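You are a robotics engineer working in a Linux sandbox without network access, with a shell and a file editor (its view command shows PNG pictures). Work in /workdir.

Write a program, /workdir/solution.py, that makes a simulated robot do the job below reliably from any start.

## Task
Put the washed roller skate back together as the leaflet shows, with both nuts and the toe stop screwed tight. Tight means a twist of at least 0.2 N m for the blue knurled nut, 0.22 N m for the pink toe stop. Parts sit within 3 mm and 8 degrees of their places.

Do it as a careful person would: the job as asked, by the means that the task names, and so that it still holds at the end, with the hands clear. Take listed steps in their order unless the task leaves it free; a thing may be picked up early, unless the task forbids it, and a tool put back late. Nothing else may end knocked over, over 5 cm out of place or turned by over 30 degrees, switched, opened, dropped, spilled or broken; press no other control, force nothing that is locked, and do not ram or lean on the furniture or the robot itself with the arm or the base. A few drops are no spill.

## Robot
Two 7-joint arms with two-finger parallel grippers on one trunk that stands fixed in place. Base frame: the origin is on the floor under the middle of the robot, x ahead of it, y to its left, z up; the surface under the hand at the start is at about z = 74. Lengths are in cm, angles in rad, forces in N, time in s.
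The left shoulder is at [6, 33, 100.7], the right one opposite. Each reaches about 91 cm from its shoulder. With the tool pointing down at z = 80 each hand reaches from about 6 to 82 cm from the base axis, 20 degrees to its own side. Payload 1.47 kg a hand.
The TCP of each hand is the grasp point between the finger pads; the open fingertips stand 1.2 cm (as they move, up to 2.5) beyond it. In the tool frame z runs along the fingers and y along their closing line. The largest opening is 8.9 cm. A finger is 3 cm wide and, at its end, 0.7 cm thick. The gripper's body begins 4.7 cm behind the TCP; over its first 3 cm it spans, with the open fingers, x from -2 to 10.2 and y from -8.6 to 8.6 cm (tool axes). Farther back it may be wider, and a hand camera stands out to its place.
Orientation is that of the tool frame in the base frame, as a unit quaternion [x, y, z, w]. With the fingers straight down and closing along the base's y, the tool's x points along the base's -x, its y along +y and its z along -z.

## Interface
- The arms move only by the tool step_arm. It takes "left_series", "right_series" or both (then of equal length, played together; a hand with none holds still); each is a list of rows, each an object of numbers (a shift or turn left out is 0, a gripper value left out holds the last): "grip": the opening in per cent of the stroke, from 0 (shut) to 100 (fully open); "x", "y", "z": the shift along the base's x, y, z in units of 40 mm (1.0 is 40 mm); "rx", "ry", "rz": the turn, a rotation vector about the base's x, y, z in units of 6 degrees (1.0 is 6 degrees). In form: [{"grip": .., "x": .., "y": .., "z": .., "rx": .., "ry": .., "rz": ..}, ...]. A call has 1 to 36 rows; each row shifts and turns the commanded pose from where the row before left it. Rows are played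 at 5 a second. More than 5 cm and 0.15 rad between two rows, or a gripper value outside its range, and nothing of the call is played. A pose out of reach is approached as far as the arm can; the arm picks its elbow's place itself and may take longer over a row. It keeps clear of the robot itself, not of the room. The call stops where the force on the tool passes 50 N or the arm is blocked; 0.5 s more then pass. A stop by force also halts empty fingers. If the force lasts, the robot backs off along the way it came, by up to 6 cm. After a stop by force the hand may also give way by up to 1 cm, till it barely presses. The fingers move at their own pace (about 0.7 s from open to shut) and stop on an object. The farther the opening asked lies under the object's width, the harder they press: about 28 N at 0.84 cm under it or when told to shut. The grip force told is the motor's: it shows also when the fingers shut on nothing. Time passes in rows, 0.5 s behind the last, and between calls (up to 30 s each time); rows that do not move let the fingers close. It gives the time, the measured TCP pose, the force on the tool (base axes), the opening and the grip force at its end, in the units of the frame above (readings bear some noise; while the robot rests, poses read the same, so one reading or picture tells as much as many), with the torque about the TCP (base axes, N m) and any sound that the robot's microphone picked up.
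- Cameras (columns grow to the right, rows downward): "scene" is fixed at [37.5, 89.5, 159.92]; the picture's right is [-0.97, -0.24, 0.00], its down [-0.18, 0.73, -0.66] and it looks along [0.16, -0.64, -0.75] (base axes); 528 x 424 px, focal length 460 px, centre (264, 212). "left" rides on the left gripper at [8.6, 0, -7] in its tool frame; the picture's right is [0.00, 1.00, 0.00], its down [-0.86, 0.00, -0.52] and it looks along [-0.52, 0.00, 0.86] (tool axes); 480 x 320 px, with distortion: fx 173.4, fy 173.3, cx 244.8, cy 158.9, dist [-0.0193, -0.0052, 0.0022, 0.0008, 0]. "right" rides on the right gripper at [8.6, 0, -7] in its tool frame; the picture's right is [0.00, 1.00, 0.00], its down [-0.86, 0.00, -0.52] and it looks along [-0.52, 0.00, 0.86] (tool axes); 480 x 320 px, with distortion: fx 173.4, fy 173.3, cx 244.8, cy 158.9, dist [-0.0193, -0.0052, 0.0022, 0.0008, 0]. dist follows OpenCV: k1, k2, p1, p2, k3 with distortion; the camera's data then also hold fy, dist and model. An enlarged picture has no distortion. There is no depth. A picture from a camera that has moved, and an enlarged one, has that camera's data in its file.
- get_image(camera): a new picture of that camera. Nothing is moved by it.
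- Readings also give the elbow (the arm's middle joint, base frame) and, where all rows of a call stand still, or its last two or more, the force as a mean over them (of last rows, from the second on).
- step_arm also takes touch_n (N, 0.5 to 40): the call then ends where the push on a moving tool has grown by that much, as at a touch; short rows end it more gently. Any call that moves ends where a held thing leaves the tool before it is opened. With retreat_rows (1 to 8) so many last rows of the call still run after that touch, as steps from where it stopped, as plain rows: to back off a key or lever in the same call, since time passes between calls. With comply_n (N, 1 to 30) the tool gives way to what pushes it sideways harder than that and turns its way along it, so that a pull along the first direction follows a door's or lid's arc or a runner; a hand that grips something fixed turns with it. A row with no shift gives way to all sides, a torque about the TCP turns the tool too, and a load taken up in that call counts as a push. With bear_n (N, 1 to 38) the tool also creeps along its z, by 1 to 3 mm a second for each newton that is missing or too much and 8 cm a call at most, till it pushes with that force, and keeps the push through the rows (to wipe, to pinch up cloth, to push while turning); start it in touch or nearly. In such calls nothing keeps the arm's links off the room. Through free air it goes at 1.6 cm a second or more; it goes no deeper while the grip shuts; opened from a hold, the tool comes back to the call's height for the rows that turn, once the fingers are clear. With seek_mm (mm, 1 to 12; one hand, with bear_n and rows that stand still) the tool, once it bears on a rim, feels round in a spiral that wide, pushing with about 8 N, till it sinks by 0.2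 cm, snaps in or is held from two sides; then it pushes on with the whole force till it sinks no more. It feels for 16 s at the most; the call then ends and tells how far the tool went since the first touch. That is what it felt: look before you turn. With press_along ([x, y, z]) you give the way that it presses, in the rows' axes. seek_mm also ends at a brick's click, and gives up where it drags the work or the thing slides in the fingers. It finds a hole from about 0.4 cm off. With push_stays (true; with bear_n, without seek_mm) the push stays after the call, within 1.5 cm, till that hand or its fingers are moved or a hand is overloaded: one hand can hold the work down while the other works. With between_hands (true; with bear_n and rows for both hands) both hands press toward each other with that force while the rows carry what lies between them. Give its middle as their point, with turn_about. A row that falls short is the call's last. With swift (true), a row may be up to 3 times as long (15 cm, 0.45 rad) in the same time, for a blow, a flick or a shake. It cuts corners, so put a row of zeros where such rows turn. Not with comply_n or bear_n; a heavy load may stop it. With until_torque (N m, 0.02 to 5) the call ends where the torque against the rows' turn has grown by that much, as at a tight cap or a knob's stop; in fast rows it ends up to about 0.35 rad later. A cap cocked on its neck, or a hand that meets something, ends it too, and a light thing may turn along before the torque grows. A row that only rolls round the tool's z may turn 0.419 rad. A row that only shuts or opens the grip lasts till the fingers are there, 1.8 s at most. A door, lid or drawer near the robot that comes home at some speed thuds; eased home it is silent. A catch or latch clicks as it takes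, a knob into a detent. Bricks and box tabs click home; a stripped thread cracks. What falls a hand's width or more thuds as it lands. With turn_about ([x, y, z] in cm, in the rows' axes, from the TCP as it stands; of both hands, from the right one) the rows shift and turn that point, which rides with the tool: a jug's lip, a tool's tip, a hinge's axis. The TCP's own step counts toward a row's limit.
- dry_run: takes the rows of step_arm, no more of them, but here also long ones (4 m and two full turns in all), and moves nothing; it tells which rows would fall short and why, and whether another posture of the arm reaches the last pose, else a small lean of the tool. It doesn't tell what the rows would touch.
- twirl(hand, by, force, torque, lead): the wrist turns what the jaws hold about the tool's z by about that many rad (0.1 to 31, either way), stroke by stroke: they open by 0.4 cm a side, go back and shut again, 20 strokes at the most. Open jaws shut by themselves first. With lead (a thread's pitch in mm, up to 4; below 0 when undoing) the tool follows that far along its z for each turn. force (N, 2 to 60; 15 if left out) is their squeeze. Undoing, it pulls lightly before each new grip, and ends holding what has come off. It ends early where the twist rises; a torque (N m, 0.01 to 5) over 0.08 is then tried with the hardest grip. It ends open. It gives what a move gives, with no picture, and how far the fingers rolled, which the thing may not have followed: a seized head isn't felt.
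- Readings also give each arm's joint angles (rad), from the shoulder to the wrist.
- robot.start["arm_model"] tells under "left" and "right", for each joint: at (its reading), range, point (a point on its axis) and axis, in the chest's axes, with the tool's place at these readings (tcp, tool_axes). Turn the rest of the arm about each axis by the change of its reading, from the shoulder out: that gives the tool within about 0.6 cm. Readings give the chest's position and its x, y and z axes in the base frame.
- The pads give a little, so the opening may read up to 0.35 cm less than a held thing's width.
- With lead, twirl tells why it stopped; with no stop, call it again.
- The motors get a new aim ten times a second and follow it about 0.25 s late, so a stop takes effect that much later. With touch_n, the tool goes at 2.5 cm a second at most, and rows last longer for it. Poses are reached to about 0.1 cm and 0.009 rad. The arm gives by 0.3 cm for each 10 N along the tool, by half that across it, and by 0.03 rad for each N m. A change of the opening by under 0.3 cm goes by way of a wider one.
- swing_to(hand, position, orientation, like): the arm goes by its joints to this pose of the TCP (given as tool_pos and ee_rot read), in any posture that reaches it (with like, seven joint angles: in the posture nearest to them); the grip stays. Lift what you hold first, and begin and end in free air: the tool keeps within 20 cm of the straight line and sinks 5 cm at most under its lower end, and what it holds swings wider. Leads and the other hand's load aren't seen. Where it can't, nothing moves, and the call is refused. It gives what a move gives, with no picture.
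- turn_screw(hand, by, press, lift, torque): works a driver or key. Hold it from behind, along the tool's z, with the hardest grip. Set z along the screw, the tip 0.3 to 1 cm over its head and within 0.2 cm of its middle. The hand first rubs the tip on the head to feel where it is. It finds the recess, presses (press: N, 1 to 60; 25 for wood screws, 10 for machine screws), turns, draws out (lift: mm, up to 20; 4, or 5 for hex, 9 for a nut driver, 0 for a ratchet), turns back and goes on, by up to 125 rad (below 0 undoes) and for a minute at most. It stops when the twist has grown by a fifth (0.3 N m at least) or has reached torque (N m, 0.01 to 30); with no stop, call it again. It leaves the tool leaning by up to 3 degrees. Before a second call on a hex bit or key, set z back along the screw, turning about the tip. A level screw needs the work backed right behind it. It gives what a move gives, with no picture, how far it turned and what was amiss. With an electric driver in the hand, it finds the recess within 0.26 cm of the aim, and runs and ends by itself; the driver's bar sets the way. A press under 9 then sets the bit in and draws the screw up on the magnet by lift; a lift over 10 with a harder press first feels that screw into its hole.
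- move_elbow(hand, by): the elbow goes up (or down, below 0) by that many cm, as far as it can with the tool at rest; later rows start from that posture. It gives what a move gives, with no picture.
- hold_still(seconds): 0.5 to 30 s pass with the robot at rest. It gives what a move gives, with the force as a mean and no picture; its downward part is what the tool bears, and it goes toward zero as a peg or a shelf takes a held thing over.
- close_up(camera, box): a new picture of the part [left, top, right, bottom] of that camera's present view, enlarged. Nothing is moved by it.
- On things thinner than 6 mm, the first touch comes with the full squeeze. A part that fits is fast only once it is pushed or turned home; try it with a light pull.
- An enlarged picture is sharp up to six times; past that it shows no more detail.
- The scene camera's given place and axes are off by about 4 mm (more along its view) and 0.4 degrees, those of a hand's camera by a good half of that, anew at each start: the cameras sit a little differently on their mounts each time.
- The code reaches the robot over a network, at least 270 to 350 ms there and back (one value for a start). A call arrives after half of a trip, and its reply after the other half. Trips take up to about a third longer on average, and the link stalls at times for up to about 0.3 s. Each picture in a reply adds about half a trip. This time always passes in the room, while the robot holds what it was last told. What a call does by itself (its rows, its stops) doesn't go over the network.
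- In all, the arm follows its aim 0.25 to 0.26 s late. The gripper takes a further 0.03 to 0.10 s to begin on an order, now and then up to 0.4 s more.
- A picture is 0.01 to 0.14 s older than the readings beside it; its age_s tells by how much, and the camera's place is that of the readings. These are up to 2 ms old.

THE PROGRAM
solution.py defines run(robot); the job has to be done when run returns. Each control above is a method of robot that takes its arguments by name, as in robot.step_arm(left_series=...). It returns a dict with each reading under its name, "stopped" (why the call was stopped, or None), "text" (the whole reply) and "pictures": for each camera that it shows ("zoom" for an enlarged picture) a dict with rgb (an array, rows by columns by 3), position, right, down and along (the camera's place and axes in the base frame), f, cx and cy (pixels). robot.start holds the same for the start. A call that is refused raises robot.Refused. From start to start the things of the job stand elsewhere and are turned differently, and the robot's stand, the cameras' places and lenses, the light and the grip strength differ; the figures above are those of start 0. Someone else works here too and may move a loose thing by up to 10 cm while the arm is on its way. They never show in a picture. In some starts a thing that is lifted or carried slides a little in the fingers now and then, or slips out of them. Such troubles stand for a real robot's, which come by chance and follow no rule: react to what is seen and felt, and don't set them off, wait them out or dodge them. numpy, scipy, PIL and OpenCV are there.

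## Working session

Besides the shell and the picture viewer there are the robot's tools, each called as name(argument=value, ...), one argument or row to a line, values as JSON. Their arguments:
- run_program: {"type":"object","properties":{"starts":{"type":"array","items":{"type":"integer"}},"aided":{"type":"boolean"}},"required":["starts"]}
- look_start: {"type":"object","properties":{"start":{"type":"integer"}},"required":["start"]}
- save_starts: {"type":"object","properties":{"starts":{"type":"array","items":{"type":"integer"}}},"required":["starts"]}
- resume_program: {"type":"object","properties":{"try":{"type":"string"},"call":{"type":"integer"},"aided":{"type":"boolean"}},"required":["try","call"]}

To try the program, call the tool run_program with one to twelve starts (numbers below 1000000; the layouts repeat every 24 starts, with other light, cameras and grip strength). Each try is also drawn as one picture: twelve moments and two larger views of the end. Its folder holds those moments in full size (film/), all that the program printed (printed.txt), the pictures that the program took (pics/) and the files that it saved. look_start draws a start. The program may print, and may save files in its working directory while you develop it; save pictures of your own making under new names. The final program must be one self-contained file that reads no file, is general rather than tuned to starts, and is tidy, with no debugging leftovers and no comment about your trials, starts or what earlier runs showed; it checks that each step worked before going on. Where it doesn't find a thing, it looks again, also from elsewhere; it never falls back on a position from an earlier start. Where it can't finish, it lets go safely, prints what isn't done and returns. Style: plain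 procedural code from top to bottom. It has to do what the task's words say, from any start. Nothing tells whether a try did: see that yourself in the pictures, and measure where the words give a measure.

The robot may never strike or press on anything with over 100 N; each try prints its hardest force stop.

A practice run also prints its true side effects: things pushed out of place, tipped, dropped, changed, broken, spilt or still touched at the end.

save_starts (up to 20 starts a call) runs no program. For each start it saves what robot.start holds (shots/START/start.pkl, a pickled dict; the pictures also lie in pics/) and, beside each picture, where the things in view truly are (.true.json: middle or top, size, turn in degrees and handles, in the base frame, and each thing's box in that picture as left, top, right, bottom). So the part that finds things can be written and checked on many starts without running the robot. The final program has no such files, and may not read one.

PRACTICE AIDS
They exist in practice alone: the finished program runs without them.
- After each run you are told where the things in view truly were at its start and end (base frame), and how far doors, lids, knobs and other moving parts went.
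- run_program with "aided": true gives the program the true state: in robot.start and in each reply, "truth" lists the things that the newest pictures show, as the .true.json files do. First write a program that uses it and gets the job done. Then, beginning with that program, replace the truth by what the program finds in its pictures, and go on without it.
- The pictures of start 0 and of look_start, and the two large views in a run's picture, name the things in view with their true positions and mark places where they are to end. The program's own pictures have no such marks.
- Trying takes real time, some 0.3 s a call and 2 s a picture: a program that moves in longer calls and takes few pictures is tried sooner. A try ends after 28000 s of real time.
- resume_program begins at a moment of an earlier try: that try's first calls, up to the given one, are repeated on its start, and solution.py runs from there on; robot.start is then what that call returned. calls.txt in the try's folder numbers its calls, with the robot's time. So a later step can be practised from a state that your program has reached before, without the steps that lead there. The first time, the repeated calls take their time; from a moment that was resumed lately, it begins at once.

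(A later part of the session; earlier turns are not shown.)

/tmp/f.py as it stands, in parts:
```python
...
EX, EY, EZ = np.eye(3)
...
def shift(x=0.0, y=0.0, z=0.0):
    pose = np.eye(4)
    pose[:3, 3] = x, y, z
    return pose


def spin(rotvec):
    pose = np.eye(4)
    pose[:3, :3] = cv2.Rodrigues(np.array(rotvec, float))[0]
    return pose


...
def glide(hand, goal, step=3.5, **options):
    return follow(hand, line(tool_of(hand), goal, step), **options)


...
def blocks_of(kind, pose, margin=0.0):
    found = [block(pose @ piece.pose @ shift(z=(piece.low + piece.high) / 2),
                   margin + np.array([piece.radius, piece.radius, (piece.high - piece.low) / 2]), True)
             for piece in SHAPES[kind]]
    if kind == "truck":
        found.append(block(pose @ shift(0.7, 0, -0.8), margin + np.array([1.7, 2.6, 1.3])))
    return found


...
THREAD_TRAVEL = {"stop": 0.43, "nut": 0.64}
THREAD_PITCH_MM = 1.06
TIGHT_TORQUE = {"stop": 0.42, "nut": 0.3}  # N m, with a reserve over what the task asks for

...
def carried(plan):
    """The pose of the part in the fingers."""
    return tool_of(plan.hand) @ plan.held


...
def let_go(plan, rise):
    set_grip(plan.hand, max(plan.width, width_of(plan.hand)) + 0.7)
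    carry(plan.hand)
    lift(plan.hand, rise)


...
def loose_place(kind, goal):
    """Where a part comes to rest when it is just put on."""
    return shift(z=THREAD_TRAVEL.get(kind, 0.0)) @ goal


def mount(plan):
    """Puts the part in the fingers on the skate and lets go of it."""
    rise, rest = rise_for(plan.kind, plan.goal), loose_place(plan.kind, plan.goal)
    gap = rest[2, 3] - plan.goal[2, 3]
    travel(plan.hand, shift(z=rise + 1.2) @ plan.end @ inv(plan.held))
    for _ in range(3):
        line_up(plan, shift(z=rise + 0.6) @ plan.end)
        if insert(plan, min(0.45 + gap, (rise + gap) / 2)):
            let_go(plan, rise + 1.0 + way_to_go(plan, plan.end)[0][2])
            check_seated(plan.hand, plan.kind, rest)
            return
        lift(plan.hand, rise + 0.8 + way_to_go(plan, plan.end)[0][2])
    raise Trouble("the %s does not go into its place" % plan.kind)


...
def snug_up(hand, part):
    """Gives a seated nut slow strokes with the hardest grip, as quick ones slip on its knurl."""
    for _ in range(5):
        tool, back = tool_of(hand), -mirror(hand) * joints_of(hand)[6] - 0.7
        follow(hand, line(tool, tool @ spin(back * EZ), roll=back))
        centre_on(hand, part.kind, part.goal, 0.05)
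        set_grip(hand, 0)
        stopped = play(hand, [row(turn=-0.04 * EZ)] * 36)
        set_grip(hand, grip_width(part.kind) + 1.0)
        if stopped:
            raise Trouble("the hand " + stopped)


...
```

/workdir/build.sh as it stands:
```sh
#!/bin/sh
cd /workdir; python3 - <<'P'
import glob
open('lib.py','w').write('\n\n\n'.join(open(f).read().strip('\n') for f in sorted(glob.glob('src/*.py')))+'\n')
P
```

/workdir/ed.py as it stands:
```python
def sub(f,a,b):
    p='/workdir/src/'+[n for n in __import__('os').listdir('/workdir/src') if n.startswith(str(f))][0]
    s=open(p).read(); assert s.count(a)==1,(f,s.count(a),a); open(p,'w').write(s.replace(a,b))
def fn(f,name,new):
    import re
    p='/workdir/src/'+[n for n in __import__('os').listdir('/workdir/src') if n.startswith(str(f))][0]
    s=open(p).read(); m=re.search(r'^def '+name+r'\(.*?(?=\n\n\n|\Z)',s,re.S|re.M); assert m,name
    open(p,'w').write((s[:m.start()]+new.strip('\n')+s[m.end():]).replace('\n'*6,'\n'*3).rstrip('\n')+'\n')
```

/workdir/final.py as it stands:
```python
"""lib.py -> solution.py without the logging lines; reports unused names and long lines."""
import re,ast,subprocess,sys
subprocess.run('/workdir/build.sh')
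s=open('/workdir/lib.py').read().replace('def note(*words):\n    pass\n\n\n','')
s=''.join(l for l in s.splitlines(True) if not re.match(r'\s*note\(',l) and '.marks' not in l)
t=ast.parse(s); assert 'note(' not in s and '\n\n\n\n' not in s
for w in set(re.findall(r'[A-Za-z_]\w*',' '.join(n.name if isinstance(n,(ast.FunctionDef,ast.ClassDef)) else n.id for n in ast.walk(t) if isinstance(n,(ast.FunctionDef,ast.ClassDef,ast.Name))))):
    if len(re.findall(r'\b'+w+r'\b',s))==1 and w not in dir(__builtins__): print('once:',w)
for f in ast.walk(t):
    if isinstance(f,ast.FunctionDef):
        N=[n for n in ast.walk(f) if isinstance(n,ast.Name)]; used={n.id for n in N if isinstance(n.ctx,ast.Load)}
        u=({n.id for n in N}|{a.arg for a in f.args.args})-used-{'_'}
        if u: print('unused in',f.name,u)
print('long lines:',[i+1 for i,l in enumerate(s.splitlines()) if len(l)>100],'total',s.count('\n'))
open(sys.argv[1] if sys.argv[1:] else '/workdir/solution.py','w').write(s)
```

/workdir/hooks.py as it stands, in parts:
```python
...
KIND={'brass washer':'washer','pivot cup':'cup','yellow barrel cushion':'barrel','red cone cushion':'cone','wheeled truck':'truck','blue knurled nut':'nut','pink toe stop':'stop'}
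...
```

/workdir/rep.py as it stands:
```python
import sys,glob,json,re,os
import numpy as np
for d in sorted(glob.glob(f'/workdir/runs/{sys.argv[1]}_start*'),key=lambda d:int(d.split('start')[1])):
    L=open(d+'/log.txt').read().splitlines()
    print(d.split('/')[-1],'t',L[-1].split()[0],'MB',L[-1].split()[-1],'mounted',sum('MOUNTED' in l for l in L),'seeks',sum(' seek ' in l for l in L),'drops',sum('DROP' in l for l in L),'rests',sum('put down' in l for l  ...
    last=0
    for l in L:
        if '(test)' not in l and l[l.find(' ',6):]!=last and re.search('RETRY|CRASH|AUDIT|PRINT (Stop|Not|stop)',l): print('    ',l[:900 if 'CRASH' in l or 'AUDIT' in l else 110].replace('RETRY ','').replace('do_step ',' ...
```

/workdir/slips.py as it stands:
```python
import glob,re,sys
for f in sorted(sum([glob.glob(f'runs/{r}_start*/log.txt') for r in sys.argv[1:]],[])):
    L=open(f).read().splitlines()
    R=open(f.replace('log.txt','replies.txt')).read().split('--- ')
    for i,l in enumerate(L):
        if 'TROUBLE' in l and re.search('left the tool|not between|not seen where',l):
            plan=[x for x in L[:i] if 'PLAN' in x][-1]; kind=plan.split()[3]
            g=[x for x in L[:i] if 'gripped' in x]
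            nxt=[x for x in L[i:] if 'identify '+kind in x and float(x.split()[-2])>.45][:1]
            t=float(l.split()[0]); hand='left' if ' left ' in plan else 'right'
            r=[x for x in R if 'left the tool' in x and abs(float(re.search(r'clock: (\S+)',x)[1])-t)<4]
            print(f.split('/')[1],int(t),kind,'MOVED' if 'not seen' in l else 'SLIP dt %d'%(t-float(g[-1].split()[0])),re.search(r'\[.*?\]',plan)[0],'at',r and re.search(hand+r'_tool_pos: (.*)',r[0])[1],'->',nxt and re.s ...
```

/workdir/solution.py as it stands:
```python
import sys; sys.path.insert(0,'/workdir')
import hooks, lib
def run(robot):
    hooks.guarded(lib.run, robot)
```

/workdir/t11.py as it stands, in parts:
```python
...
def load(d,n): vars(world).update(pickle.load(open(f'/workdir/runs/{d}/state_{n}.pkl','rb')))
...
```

```bash
cd /workdir && python3 rep.py 030 | cut -c1-170; python3 slips.py 030 | cut -c1-170; cat turns2.py; tail -5 runs/030_start26/printed.txt; ls runs/030_start26 | grep -v state_
```

```text
030_start26 t 1665 MB 316 mounted 16 seeks 2 drops 0 rests 0 search 0 twirl ['25.52', '38.54', '38.21']
030_start27 t 1939 MB 316 mounted 16 seeks 5 drops 0 rests 3 search 0 twirl ['25.29', '38.66', '38.29']
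     1041 #188 the arm has no clear way
     1285 #231 the nut is not seen where it was
030_start28 t 1723 MB 315 mounted 16 seeks 0 drops 0 rests 1 search 0 twirl ['25.17', '37.93', '37.94']
     950 #185 the arm stopped in row 21 (right hand): the held thing left the tool; the commanded pos
030_start29 t 1894 MB 316 mounted 16 seeks 3 drops 0 rests 2 search 0 twirl ['25.39', '38.66', '38.28']
030_start30 t 1820 MB 313 mounted 16 seeks 7 drops 0 rests 0 search 2 twirl ['25.29', '38.17', '38.08']
     906 #176 the cone is not seen where it was
     1065 #206 the arm stopped in row 24 (right hand): the held thing left the tool; the commanded po
     1489 #247 the arm stopped in row 21 (right hand): the held thing left the tool; the commanded po
030_start31 t 1895 MB 316 mounted 16 seeks 2 drops 0 rests 1 search 0 twirl ['25.39', '50.48', '40.88']
     1009 #189 the cone is not seen where it was
030_start32 t 1876 MB 316 mounted 16 seeks 5 drops 0 rests 2 search 0 twirl ['25.38', '38.17', '38.68']
     741 #148 the cup is not between the fingers
030_start33 t 1925 MB 314 mounted 16 seeks 5 drops 0 rests 1 search 0 twirl ['25.10', '38.29', '38.17']
     1108 #188 the cone is not seen where it was
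030_start34 t 1921 MB 318 mounted 16 seeks 5 drops 0 rests 0 search 0 twirl ['24.91', '38.31', '46.29']
     385 #103 the washer is not between the fingers
     1119 #204 the arm stopped in row 13 (right hand): the held thing left the tool; the commanded po
030_start35 t 1989 MB 318 mounted 16 seeks 3 drops 0 rests 0 search 0 twirl ['25.39', '55.57', '55.97']
030_start27 1285 nut MOVED [65.05 9.03 74.9] at [] -> [59.56 10.84 74.9] 0
030_start28 947 cone SLIP dt 8 [33.87 -46.12 74.55] at [49.87, -11.83, 100.86] -> [50.1 -12.37 74.55] 0
030_start30 906 cone MOVED [63.3 -38.69 75.55] at [] -> [71.38 -36.89 75.55] 0
030_start30 1062 washer SLIP dt 8 [58.49 -52.33 76] at [62.99, -5.84, 101.3] -> [50.67 2.54 74.2] 0
030_start30 1486 nut SLIP dt 8 [67.88 -60.21 74.9] at [64.26, -22.73, 101.15] -> [64.21 -36.69 76.24] 89
030_start31 1009 cone MOVED [53.79 -43.86 74.55] at [] -> [52.5 -36.7 74.55] 0
030_start32 738 cup SLIP dt 1 [60.53 43.05 74.95] at [] -> [61.8 44.05 74.7] 90
030_start33 1108 cone MOVED [43.56 -4.88 74.55] at [] -> [38.42 -10.76 74.55] 0
030_start34 382 washer SLIP dt 2 [52.3 -19.72 76] at [52.28, -19.81, 82.77] -> [52.33 -19.78 76] 0
030_start34 519 washer SLIP dt 2 [59.29 -22.43 76] at [] -> [59.16 -22.32 76] 0
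030_start34 1116 cone SLIP dt 6 [77.26 -46.76 74.55] at [71.46, -34.19, 101.07] -> [75.6 -46.24 74.55] 0
from hooks import *
import glob
# true yaw of nuts from the last twirl through the snug strokes
for d in sorted(sum([glob.glob(f'runs/{r}_start*') for r in sys.argv[1:]],[])):
    if not os.path.exists(d+'/data.pkl'): continue
    D=pickle.load(open(d+'/data.pkl','rb')); T=dict(D['truth']); L=[l.split() for l in open(d+'/log.txt')]
    cur=None; out=[]
    def yaw(n,kind,y):
        for m in (n,):
            v=[t['yaw'] for t in T.get(m,[]) if KIND.get(t['name'])==kind and abs(t['centre'][1]-y)<(1 if kind!='truck' else 4) and t['centre'][2]>88]
            if v: return v[0]
    for i,l in enumerate(L):
        if l[2:3]==['PLAN'] and l[3] in THREADED and float(l[-2].strip(']'))>85: cur=(l[3],float(l[-3])); y0=None; seq=[]
        n=int(l[1][1:]) if l[1][0]=='#' else 0
        if l[2:3]==['twirl'] and y0 is None: y0=yaw(n,*cur)
        if l[2:3] in (['twirl'],['snug']) and y0 is not None:
            y=yaw(n+2,*cur)
            if y is not None and (l[2]=='snug' or l[4]=='rose'): seq.append(f"{(y0-y+180)%360-180:+.0f}"+(f"({l[3]})" if l[2]=='snug' else ''))
        if l[2:3]==['MOUNTED'] and l[3] in THREADED: out.append(cur[0]+' '+' '.join(seq))
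    E=json.load(open(d+'/end.json'))
    print(d[5:],' | '.join(out),'trucks',[round(t['yaw']) for t in E if t['name']=='wheeled truck'], 'skate',[round(t['yaw']) for t in E if 'skate' in t['name'] and 'yaw' in t])
calls.txt
data.pkl
end.json
film
film.png
log.txt
pics
printed.txt
replies.txt
solution.py
```

```bash
cd /workdir && for s in 26 27 28 29 30 31 32 33 34 35; do echo -n "$s grip "; grep gripped runs/030_start$s/log.txt | awk '{s+=$NF}END{printf "%.1f snug ", s/NR}'; grep " snug " runs/030_start$s/log.txt | awk '{printf "%s ",$4}END{print ""}'; done; awk '$1>=1000 && $1<=1110' runs/030_start27/log.txt | cut -c1-170; grep "twirl\|snug\|centre" runs/030_start35/log.txt | cut -c1-150 | tail -32
```

```text
26 grip 21.9 snug 0.23 0.32 0.24 0.22 0.05 0.22 0.20 0.14 0.16 0.00 
27 grip 28.0 snug 0.29 0.23 0.18 0.13 0.10 0.09 0.25 0.23 0.22 0.31 
28 grip 27.9 snug 0.09 0.03 0.05 0.10 0.13 0.24 0.16 0.23 0.20 0.19 
29 grip 25.8 snug 0.33 0.24 0.18 0.08 -0.04 0.24 0.31 0.25 0.18 0.12 
30 grip 27.9 snug 0.01 -0.01 0.13 0.09 0.14 0.03 0.15 0.12 0.13 0.19 
31 grip 23.8 snug 0.12 0.13 0.10 0.15 0.14 0.14 0.12 0.14 0.07 0.12 
32 grip 27.9 snug 0.21 0.28 0.26 0.34 0.24 0.09 0.13 0.18 0.19 0.17 
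33 grip 27.8 snug 0.21 0.16 0.27 0.35 0.26 0.08 0.08 0.13 0.08 0.17 
34 grip 26.8 snug 0.24 0.18 0.10 0.04 -0.03 -0.01 0.05 0.08 0.11 0.10 
35 grip 21.8 snug 0.12 0.01 -0.04 0.00 -0.03 -0.11 0.08 0.09 0.06 0.07 
1004 #183 down True [-.01 .01 .10]
1007 #184 shows truck [-.03 -.05 .13] [1.8 -1.4 .40] 0.74 0.44
1007 #184 MOUNTED truck
1007 #184 == call 440 truck
1007 #184 PLAN truck [72.57 27.41 77.06] 20 left -20 [.00 5.33 3.33] 2.92 1.30 3.50 6.05 [58.05 17.32 92.56] 0
1013 #185 hover [-.11 .02] 0.70
1016 #186 hover [.02 .01] 0.69
1020 #187 gripped [.02 .02 -.06] 3.00 27.60
1022 #188 in hand truck [.10 -.01 .01] [.80 -1.8 .40] 0.78 level [.09 -.05] 0.70
1022 #188 route left 32 -2.47 -0.47 0.15
1022 #188 TROUBLE the arm has no clear way
1024 #188 route left 32 -2.62 -0.62 0.29
1038 #188 put down True [-.08 .02 .07]
1041 #188 RETRY do_step the arm has no clear way
1041 #188 == call 456 truck
1050 #188 unwind left True [.02 .00 -.01 -.00 -.01 .00 .01]
1057 #188 unwind right True [.00 .00 -.00 -.00 -.00 .00 .00]
1066 #190 unwind right True [.04 .00 -.03 .00 -.03 -.01 .02]
1068 #191 inspect [33.88 -19.98 77.25] right 1
1068 #191   identify truck 9.00 [33.9 -19.99 77.14] 20 0.77 0.49
1068 #191 PLAN truck [33.9 -19.99 77.14] 20 right -5 [.00 5.33 3.33] 2.92 1.30 3.50 6.34 [58 17.42 92.56] 0
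1078 #191 unwind right True [.01 .00 -.01 .00 -.00 -.00 .00]
1080 #192 hover [-.03 .02] 0.68
1083 #193 hover [.02 -.00] 0.69
1088 #194 gripped [.00 .05 -.06] 2.97 27.60
1090 #195 in hand truck [.04 -.05 -.00] [.60 -1.8 .60] 0.70 level [.02 -.09] 0.65
1095 #196 in hand truck [-.01 -.00 .02] [-.10 1 -.20] 0.70 level [.01 -.01] 0.70
1095 #196 line up [.05 .05 -.62] [-1 .20 -.10]
1096 #197 in hand truck [.00 .00 -.00] [.10 -.50 .00] 0.72 level [-.00 .00] 0.72
1096 #197 line up [.09 -.01 -.11] [.30 -.20 -.10]
1098 #198 in hand truck [.00 .00 .00] [.00 .40 .00] 0.73 level [.00 .00] 0.72
1098 #198 line up [-.02 -.02 -.03] [-.20 .00 -.00]
1104 #198 down True [.07 .11 .15]
1107 #199 shows truck [.08 .15 .10] [-1.8 .80 .70] 0.70 0.47
1107 #199 MOUNTED truck
1107 #199 == call 491 cone
1107 #199 PLAN cone [40.47 22.1 74.55] 0 left 0 [.90 -.00 2.19] 2.48 1.30 3.50 4.77 [58.05 19.64 91.68] 0
1564 #231 snug -0.04 2.40 -0.74 None
1568 #232 centre [.05 .06 -.01]
1578 #232 snug 0.00 2.38 -0.74 None
1582 #233 centre [-.01 -.04 -.05]
1592 #233 snug -0.03 2.47 -0.75 None
1658 #243 centre [-.13 -.07 -1.38]
1660 #244 centre [.07 .11 -.18]
1661 #245 centre [.06 .01 .07]
1713 #245 twirl 13.00 None [.04 -.07 3.03] 3.72
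1713 #246 centre [-.01 .06 .02]
1765 #246 twirl 26.01 None [.02 -.08 2.79] 3.72
1765 #247 centre [-.04 .12 .04]
1766 #248 centre [.00 -.06 .05]
1817 #248 twirl 39.01 None [.02 .01 2.58] 3.66
1817 #249 centre [-.02 .04 .22]
1818 #250 centre [.01 .05 -.06]
1874 #250 twirl 52.01 None [-.00 -.06 2.77] 3.72
1874 #251 centre [.00 .05 .02]
1904 #251 twirl 55.97 rose [-.11 -.12 2.79] 3.71
1908 #252 centre [.04 -.01 -.12]
1910 #253 centre [.09 .10 .02]
1912 #254 centre [-.08 .00 -.10]
1921 #254 snug -0.11 2.44 -0.81 None
1926 #255 centre [.05 -.01 -.03]
1936 #255 snug 0.08 2.48 -0.74 None
1940 #256 centre [-.05 .07 -.02]
1950 #256 snug 0.09 2.49 -0.73 None
1954 #257 centre [-.03 .05 -.02]
1964 #257 snug 0.06 2.48 -0.74 None
1968 #258 centre [-.12 -.05 .04]
1970 #259 centre [.05 .00 -.07]
1980 #259 snug 0.07 2.49 -0.74 None
```

run_program(
  starts=[35,31,26,34],
  aided=true,
)

```text
start 35: the program ran to its end; ended at 1927 s after 677 calls; force stops 0; side effects: none; picture: runs/031_start35/film.png
truly, at the start (base frame, cm): brass washer middle [53.5, -8.7, 76.0], turned -90.0 degrees; brass washer middle [53.5, -14.9, 76.0], turned -90.0 degrees; brass washer middle [53.5, -21.1, 76.0], turned -90.0 degrees; brass washer middle [53.5, -27.3, 76.0], turned -90.0 degrees; brass washer middle [61.0, -8.7, 76.0], turned -90.0 degrees; pivot cup middle [44.3, 9.8, 74.9], turned 97.0 degrees; yellow barrel cushion middle [66.1, -32.9, 74.6], turned -34.0 degrees; red cone cushion middle [66.7, 0.9, 74.5], turned -30.0 degrees; wheeled truck middle [38.4, 19.1, 76.6], turned 111.0 degrees; pivot cup middle [73.6, 51.6, 74.9], turned -37.0 degrees; yellow barrel cushion middle [72.3, 9.4, 74.6], turned -134.0 degrees; red cone cushion middle [52.3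, 8.9, 75.2], turned 86.0 degrees; wheeled truck middle [47.2, 33.1, 76.8], turned 92.0 degrees; blue knurled nut middle [73.5, 26.0, 74.9], turned 69.0 degrees; blue knurled nut middle [82.5, -22.0, 74.9], turned -104.0 degrees; pink toe stop middle [72.4, -15.0, 76.3], turned -47.0 degrees
truly, at the end (base frame, cm): brass washer middle [58.0, 19.9, 89.1], turned -53.0 degrees; brass washer middle [58.0, 9.7, 89.1], turned -60.0 degrees; brass washer middle [58.0, 9.7, 92.5], turned -26.0 degrees; brass washer middle [58.0, 19.9, 92.5], turned 43.0 degrees; brass washer middle [58.0, 2.3, 89.1], turned -74.0 degrees; yellow barrel cushion middle [57.9, 9.7, 89.9], turned -65.0 degrees; red cone cushion middle [57.9, 20.0, 91.7], turned -27.0 degrees; wheeled truck middle [57.9, 8.0, 92.2], turned -93.0 degrees; yellow barrel cushion middle [58.0, 19.9, 89.9], turned -137.0 degrees; red cone cushion middle [58.0, 9.7, 91.7], turned 156.0 degrees; wheeled truck middle [58.1, 21.8, 92.2], turned 84.0 degrees; blue knurled nut middle [58.0, 19.9, 93.6], turned -56.0 degrees; blue knurled nut middle [58.0, 9.7, 93.6], turned 170.0 degrees; pink toe stop middle [58.0, 2.2, 90.7], turned -59.0 degrees

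start 31: the program ran to its end; ended at 1878 s after 720 calls; force stops 0; side effects: none; picture: runs/031_start31/film.png
truly, at the start (base frame, cm): brass washer middle [49.0, -11.3, 76.0], turned -96.0 degrees; brass washer middle [48.4, -17.4, 76.0], turned -96.0 degrees; brass washer middle [47.8, -23.6, 76.0], turned -96.0 degrees; brass washer middle [47.2, -29.8, 76.0], turned -96.0 degrees; brass washer middle [56.5, -12.0, 76.0], turned -96.0 degrees; pivot cup middle [77.4, -6.7, 74.9], turned -164.0 degrees; yellow barrel cushion middle [64.8, -31.8, 75.6], turned 14.0 degrees; red cone cushion middle [53.7, -43.9, 74.5], turned 136.0 degrees; wheeled truck middle [64.4, 48.6, 76.6], turned -128.0 degrees; yellow barrel cushion middle [81.0, -26.4, 74.6], turned -83.0 degrees; red cone cushion middle [76.0, -1.7, 74.5], turned -60.0 degrees; wheeled truck middle [76.4, 11.1, 76.6], turned -163.0 degrees; blue knurled nut middle [54.6, -32.8, 75.9], turned -100.0 degrees; blue knurled nut middle [42.2, -16.1, 75.2], turned 90.0 degrees; pink toe stop middle [75.8, -22.2, 75.4], turned 90.0 degrees; parts board middle [55.6, -21.3, 75.1], turned -96.0 degrees
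truly, at the end (base frame, cm): brass washer middle [63.0, 9.9, 89.1], turned -67.0 degrees; brass washer middle [63.0, -0.3, 89.1], turned -66.0 degrees; brass washer middle [63.0, -0.3, 92.5], turned -133.0 degrees; brass washer middle [63.1, 9.9, 92.5], turned 46.0 degrees; brass washer middle [63.1, -7.8, 89.1], turned -51.0 degrees; yellow barrel cushion middle [63.0, -0.3, 89.9], turned 71.0 degrees; red cone cushion middle [63.0, 9.9, 91.7], turned -94.0 degrees; wheeled truck middle [62.9, -2.2, 92.2], turned -93.0 degrees; yellow barrel cushion middle [63.1, 9.9, 89.9], turned -134.0 degrees; wheeled truck middle [63.2, 11.7, 92.2], turned 88.0 degrees; blue knurled nut middle [63.0, 9.9, 93.6], turned -109.0 degrees; blue knurled nut middle [63.0, -0.3, 93.6], turned -158.0 degrees; pink toe stop middle [63.0, -7.8, 90.7], turned 81.0 degrees

start 26: the program ran to its end; ended at 1721 s after 627 calls; force stops 0; side effects: none; picture: runs/031_start26/film.png
truly, at the start (base frame, cm): brass washer middle [43.2, 0.4, 76.0], turned -87.0 degrees; brass washer middle [43.5, -5.7, 76.0], turned -87.0 degrees; brass washer middle [43.8, -11.9, 76.0], turned -87.0 degrees; brass washer middle [44.0, -18.1, 76.0], turned -87.0 degrees; brass washer middle [50.7, 0.8, 76.0], turned -87.0 degrees; pivot cup middle [74.6, 40.5, 74.9], turned -29.0 degrees; yellow barrel cushion middle [63.4, 10.0, 74.6], turned 155.0 degrees; red cone cushion middle [46.1, 10.8, 74.5], turned 171.0 degrees; wheeled truck middle [49.6, 57.8, 76.6], turned -75.0 degrees; pivot cup middle [69.4, 45.3, 74.9], turned 55.0 degrees; yellow barrel cushion middle [53.4, -5.6, 75.6], turned -130.0 degrees; red cone cushion middle [62.5, -1.4, 75.5], turned -149.0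 degrees; wheeled truck middle [71.2, 27.5, 76.6], turned -146.0 degrees; blue knurled nut middle [56.8, -18.2, 75.9], turned 21.0 degrees; blue knurled nut middle [69.6, 14.3, 74.9], turned 126.0 degrees; pink toe stop middle [69.0, -31.2, 75.4], turned -161.0 degrees
truly, at the end (base frame, cm): brass washer middle [58.0, 19.7, 89.1], turned -57.0 degrees; brass washer middle [58.1, 29.9, 89.1], turned -43.0 degrees; brass washer middle [58.0, 19.7, 92.5], turned -141.0 degrees; brass washer middle [58.0, 30.0, 92.5], turned -127.0 degrees; brass washer middle [57.9, 12.2, 89.1], turned -73.0 degrees; yellow barrel cushion middle [58.0, 19.7, 89.9], turned 151.0 degrees; red cone cushion middle [58.0, 30.0, 91.7], turned -148.0 degrees; wheeled truck middle [57.9, 17.9, 92.2], turned -94.0 degrees; pivot cup middle [58.1, 33.5, 89.1], turned 127.0 degrees; yellow barrel cushion middle [58.0, 29.9, 89.9], turned -117.0 degrees; red cone cushion middle [58.1, 19.7, 91.7], turned 144.0 degrees; wheeled truck middle [58.1, 31.6, 92.2], turned 86.0 degrees; blue knurled nut middle [58.0, 19.7, 93.6], turned 7.0 degrees; blue knurled nut middle [58.0, 29.9, 93.6], turned 109.0 degrees; pink toe stop middle [58.0, 12.2, 90.7], turned -135.0 degrees

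start 34: the program ran to its end; ended at 1825 s after 707 calls; force stops 0; side effects: none; picture: runs/031_start34/film.png
truly, at the start (base frame, cm): brass washer middle [52.2, -19.8, 76.0], turned -111.0 degrees; brass washer middle [50.0, -25.6, 76.0], turned -111.0 degrees; brass washer middle [47.7, -31.3, 76.0], turned -111.0 degrees; brass washer middle [45.5, -37.1, 76.0], turned -111.0 degrees; brass washer middle [59.2, -22.5, 76.0], turned -111.0 degrees; pivot cup middle [72.3, -12.5, 74.9], turned 24.0 degrees; yellow barrel cushion middle [85.0, -29.2, 74.6], turned -41.0 degrees; red cone cushion middle [77.2, -46.8, 74.5], turned 156.0 degrees; wheeled truck middle [44.9, 29.6, 77.0], turned 140.0 degrees; pivot cup middle [67.3, 40.0, 74.9], turned 180.0 degrees; yellow barrel cushion middle [66.7, -8.3, 74.6], turned 9.0 degrees; red cone cushion middle [79.1, -19.5, 74.5], turned -40.0 degrees; wheeled truck middle [42.3, 0.1, 76.6], turned 29.0 degrees; blue knurled nut middle [84.9, -17.8, 74.9], turned 39.0 degrees; blue knurled nut middle [59.2, -45.5, 75.9], turned -105.0 degrees; pink toe stop middle [44.2, -20.1, 75.7], turned 71.0 degrees
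truly, at the end (base frame, cm): brass washer middle [58.0, -7.8, 89.1], turned -116.0 degrees; brass washer middle [58.1, -0.3, 89.1], turned -112.0 degrees; brass washer middle [58.0, 9.9, 92.5], turned -100.0 degrees; brass washer middle [58.0, -0.3, 92.5], turned -26.0 degrees; brass washer middle [57.9, 9.9, 89.1], turned -121.0 degrees; pivot cup middle [57.9, -3.9, 89.1], turned 93.0 degrees; yellow barrel cushion middle [58.0, 9.9, 89.9], turned -12.0 degrees; red cone cushion middle [57.9, 9.9, 91.7], turned -104.0 degrees; wheeled truck middle [57.9, -2.2, 92.2], turned -94.0 degrees; pivot cup middle [58.1, 13.5, 89.1], turned 89.0 degrees; yellow barrel cushion middle [58.0, -0.3, 89.9], turned -15.0 degrees; red cone cushion middle [58.1, -0.3, 91.7], turned 26.0 degrees; wheeled truck middle [58.1, 11.7, 92.2], turned 86.0 degrees; blue knurled nut middle [58.0, 9.9, 93.6], turned 71.0 degrees; blue knurled nut middle [58.0, -0.3, 93.6], turned -91.0 degrees; pink toe stop middle [58.0, -7.8, 90.7], turned 159.0 degrees
```

```bash
cd /workdir && python3 turns2.py 031 | sed 's/ | /\n      /g'; python3 rep.py 031 | cut -c1-150
```

```text
031_start26 stop +19
      nut +19 +25(0.13) +27(0.13) +29(0.16) +31(0.20) +31(0.18)
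      nut +25 +27(0.12) +27(0.12) +31(0.07) +31(-0.03) trucks [-94, 86] skate []
031_start31 stop +23
      nut +20 +26(0.25) +27(0.18) +27(0.13) +30(0.09) +30(-0.05)
      nut +23 +23(0.18) +25(0.10) +28(0.03) +29(-0.01) trucks [-93, 88] skate []
031_start34 stop +26
      nut +21 +27(0.27) +27(0.25) +31(0.16) +32(0.09) +32(0.05)
      nut +23 +26(-0.02) +28(-0.01) +29(0.04) +31(0.04) trucks [-94, 86] skate []
031_start35 stop +18
      nut +23 +26(0.12) +27(0.29) +28(0.16) +28(0.20) +29(0.20)
      nut +20 +22(-0.05) +24(0.03) +25(0.02) +27(0.07) trucks [-93, 84] skate []
031_start26 t 1720 MB 317 mounted 16 seeks 2 drops 0 rests 0 search 0 twirl ['26.27', '38.12', '38.21']
     955 #179 the cone is not seen where it was
031_start31 t 1878 MB 318 mounted 16 seeks 2 drops 0 rests 2 search 0 twirl ['25.39', '38.21', '37.93']
     772 #157 the barrel is not seen where it was
     1186 #226 the arm stopped in row 16 (right hand): the held thing left the tool; the commanded po
031_start34 t 1825 MB 316 mounted 16 seeks 6 drops 0 rests 0 search 2 twirl ['26.04', '38.29', '38.57']
     832 #152 the barrel is not seen where it was
     1129 #209 the arm stopped in row 21 (right hand): the held thing left the tool; the commanded po
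031_start35 t 1926 MB 320 mounted 16 seeks 7 drops 0 rests 0 search 0 twirl ['25.39', '51.59', '41.85']
     929 #172 the truck is not between the fingers
```

```bash
cd /workdir && cat > t21.py <<'E'
from hooks import *
for d in sys.argv[1:]:
    D=pickle.load(open(f'runs/{d}/data.pkl','rb')); L=[l.split() for l in open(f'runs/{d}/log.txt')]
    ev={}
    for l in L:
        if l[1][0]=='#' and l[2] in('MOUNTED','twirl','snug','shows'): ev.setdefault(int(l[1][1:]),[]).append(l[2][:2]+(l[3][:2] if l[2] in('MOUNTED',) else ''))
    print(d); out=[];last=None
    for n,T in D['truth']:
        y=sorted([(round(t['centre'][1]),round(t['yaw'])) for t in T if t['name']=='wheeled truck' and 91<t['centre'][2]<93])
        s=' '.join(str(a[1]) for a in y)
        if y and s!=last: out.append('<'+s+'>')
        last=s or last
        if last: out+= [e for e in ev.get(n-1,[]) if e!='sh']
    print(' '.join(out))
    print([t for t in json.load(open(f'runs/{d}/end.json')) if t['name']=='wheeled truck'][0])
E
python3 t21.py 031_start35 031_start31 031_start26 031_start34
```

```text
031_start35
<90> MOtr <-91 90> MOtr MOco MOco MOwa MOwa tw tw tw <-91 87> tw <-91 86> tw <-91 85> sn sn sn <-91 84> sn sn MOnu tw tw tw <-92 84> tw <-93 84> sn sn sn sn sn
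{'name': 'wheeled truck', 'centre': [57.9, 8.0, 92.2], 'size': [6.4, 13.6, 6.4], 'yaw': -93.0, 'tilt': 0, 'foot_top_z': [89.0, 95.4]}
031_start31
<91> MOtr <-89 91> MOtr MOco MOco MOwa MOwa tw tw <-90 91> tw <-91 91> sn <-92 91> sn <-93 91> sn sn sn MOnu tw tw <-93 90> tw <-93 89> sn <-93 88> sn sn sn sn
{'name': 'wheeled truck', 'centre': [62.9, -2.2, 92.2], 'size': [6.4, 13.6, 6.4], 'yaw': -93.0, 'tilt': 0, 'foot_top_z': [89.0, 95.4]}
031_start26
<90> MOtr <-89 90> MOtr MOco MOco MOwa MOwa tw tw tw <-89 89> sn <-89 87> sn sn <-89 86> sn sn MOnu tw tw <-90 86> tw <-91 86> sn <-92 86> sn <-93 86> sn <-94 86> sn sn
{'name': 'wheeled truck', 'centre': [57.9, 17.9, 92.2], 'size': [6.4, 13.6, 6.4], 'yaw': -94.0, 'tilt': 0, 'foot_top_z': [89.0, 95.4]}
031_start34
<90> MOtr <-89 90> MOtr MOco MOco MOwa MOwa tw tw <-89 89> tw <-89 88> sn <-89 87> sn sn <-89 86> sn sn MOnu tw tw <-90 86> tw <-91 86> sn <-92 86> sn <-93 86> sn sn <-94 86> sn
{'name': 'wheeled truck', 'centre': [57.9, -2.2, 92.2], 'size': [6.4, 13.6, 6.4], 'yaw': -94.0, 'tilt': 0, 'foot_top_z': [89.0, 95.4]}
```

```bash
cd /workdir && cat > t22.py <<'E'
from hooks import *
d=sys.argv[1]; y0=float(sys.argv[2])
D=pickle.load(open(f'runs/{d}/data.pkl','rb')); L=[l.split() for l in open(f'runs/{d}/log.txt')]
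ev={}
for l in L:
    if l[1][0]=='#' and l[2] in('MOUNTED','twirl','snug','centre'): ev.setdefault(int(l[1][1:]),[]).append(' '.join(l[2:8]))
on=0
for n,T in D['truth']:
    y=sorted([(t['centre'][2],KIND[t['name']][:2],round(t['yaw']),t['tilt']) for t in T if t['name'] in KIND and 88.5<t['centre'][2]<94.5 and abs(t['centre'][1]-y0)<2.5])
    if any(a[1]=='nu' for a in y) and 'centre' in str(ev.get(n-1)): on=1
    if on: print(n,' '.join(f'{a[1]}{a[2]}' for a in y),ev.get(n-1,''))
    if on and 'MOUNTED nut' in str(ev.get(n-1)): break
E
python3 t22.py 031_start35 19.9;  python3 t22.py 031_start26 19.7
```

```text
222 wa-51 ba-133 co-18 tr90 wa55 nu-27 ['centre [-.05 -.04 -1.62]']
223 wa-51 ba-133 co-18 tr90 wa55 nu-27 ['centre [.02 .16 .12]']
224 wa-51 ba-133 co-18 tr90 wa55 nu-54 ['centre [.06 -.07 -.03]', 'twirl 13.00 None [-.06 .02 3.08]']
225 wa-51 ba-133 co-18 tr90 wa55 nu-80 ['centre [.03 .03 -.04]', 'twirl 26.01 None [-.00 -.12 2.95]']
226 wa-51 ba-133 co-18 tr90 wa55 nu-80 ['centre [.01 .09 -.08]']
227 wa-51 ba-134 co-19 tr90 wa54 nu-40 ['centre [.00 -.10 .00]', 'twirl 39.01 None [.03 -.07 2.69]']
228 wa-51 ba-134 co-19 tr90 wa54 nu-40 ['centre [-.01 .07 .08]']
229 wa-51 ba-134 co-19 tr90 wa54 nu-40 ['centre [-.02 .05 .18]']
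230 wa-52 ba-136 co-23 tr87 wa49 nu-47 ['centre [-.08 -.06 -.07]', 'twirl 47.23 None [-.03 -.06 2.83]']
231 wa-52 ba-136 co-24 tr86 wa48 nu-50 ['centre [-.00 .06 -.03]', 'twirl 51.59 rose [.00 -.04 2.8]']
232 wa-52 ba-136 co-24 tr86 wa48 nu-50 ['centre [.01 .07 -.10]']
233 wa-53 ba-137 co-25 tr85 wa46 nu-51 ['centre [.05 .01 .06]', 'snug 0.12 2.45 -0.73 None']
234 wa-53 ba-137 co-26 tr85 wa45 nu-53 ['centre [.06 .03 -.02]', 'snug 0.29 2.43 -0.72 None']
235 wa-53 ba-137 co-26 tr85 wa44 nu-54 ['centre [.01 -.05 -.01]', 'snug 0.16 2.40 -0.73 None']
236 wa-53 ba-137 co-27 tr84 wa44 nu-55 ['centre [-.02 .03 .04]', 'snug 0.20 2.42 -0.74 None']
237 wa-53 ba-137 co-27 tr84 wa44 nu-55 ['centre [-.08 -.12 -.01]']
238 wa-53 ba-137 co-27 tr84 wa43 nu-56 ['centre [.04 .06 -.02]', 'snug 0.20 2.42 -0.73 None']
239 wa-53 ba-137 co-27 tr84 wa43 nu-56 ['MOUNTED nut']
242 wa-56 ba155 co151 tr-89 wa-132 nu40 ['centre [-.04 -.02 -1.57]']
243 wa-56 ba155 co151 tr-89 wa-132 nu40 ['centre [-.01 .14 -.03]']
244 wa-56 ba155 co151 tr-89 wa-132 nu17 ['centre [-.05 -.03 -.01]', 'twirl 13.00 None [.03 .05 3.1]']
245 wa-56 ba155 co151 tr-89 wa-132 nu-7 ['centre [.01 -.05 -.01]', 'twirl 26.01 None [.03 .05 2.84]']
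246 wa-56 ba154 co150 tr-90 wa-133 nu18 ['centre [-.03 -.05 -.06]', 'twirl 38.21 rose [-.01 .05 2.7]']
247 wa-57 ba153 co148 tr-91 wa-135 nu15 ['centre [.01 -.02 .01]', 'snug 0.12 2.42 -0.70 None']
248 wa-57 ba153 co147 tr-92 wa-137 nu13 ['centre [-.04 -.06 -.00]', 'snug 0.12 2.44 -0.70 None']
249 wa-57 ba153 co147 tr-92 wa-137 nu13 ['centre [-.06 -.08 -.01]']
250 wa-57 ba152 co146 tr-93 wa-139 nu11 ['centre [.01 .00 .04]', 'snug 0.07 2.39 -0.76 None']
251 wa-57 ba152 co145 tr-94 wa-140 nu9 ['centre [.05 .05 .05]', 'snug -0.03 2.43 -0.74 None']
252 wa-57 ba152 co145 tr-94 wa-140 nu9 ['centre [.07 .05 .05]']
253 wa-57 ba151 co144 tr-94 wa-141 nu7 ['centre [-.04 .02 -.06]', 'snug 0.05 2.43 -0.73 None']
```

```bash
cd /workdir && cat > e3.py <<'E'
from ed import *
sub(70,'''TIGHT_TORQUE = {''','''TRUCK_LEAD = 0.045  # a truck is set this far against the way in which its nut will drag it
TIGHT_TORQUE = {''')
sub(70,'''    return shift(z=THREAD_TRAVEL.get(kind, 0.0)) @ goal
''','''    if kind == "truck":
        return goal @ spin(TRUCK_LEAD * EZ)
    return shift(z=THREAD_TRAVEL.get(kind, 0.0)) @ goal
''')
sub(70,'''            let_go(plan, rise + 1.0 + way_to_go''','''            if plan.kind == "truck":
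                glide(plan.hand, carried(plan) @ spin(TRUCK_LEAD * EZ) @ inv(plan.held))
            let_go(plan, rise + 1.0 + way_to_go''')
sub(70,'''    for _ in range(5):
        tool, back''','''    for _ in range(6):
        tool, back''')
E
python3 e3.py && python3 final.py /tmp/f.py
```

```text
long lines: [] total 2059
```

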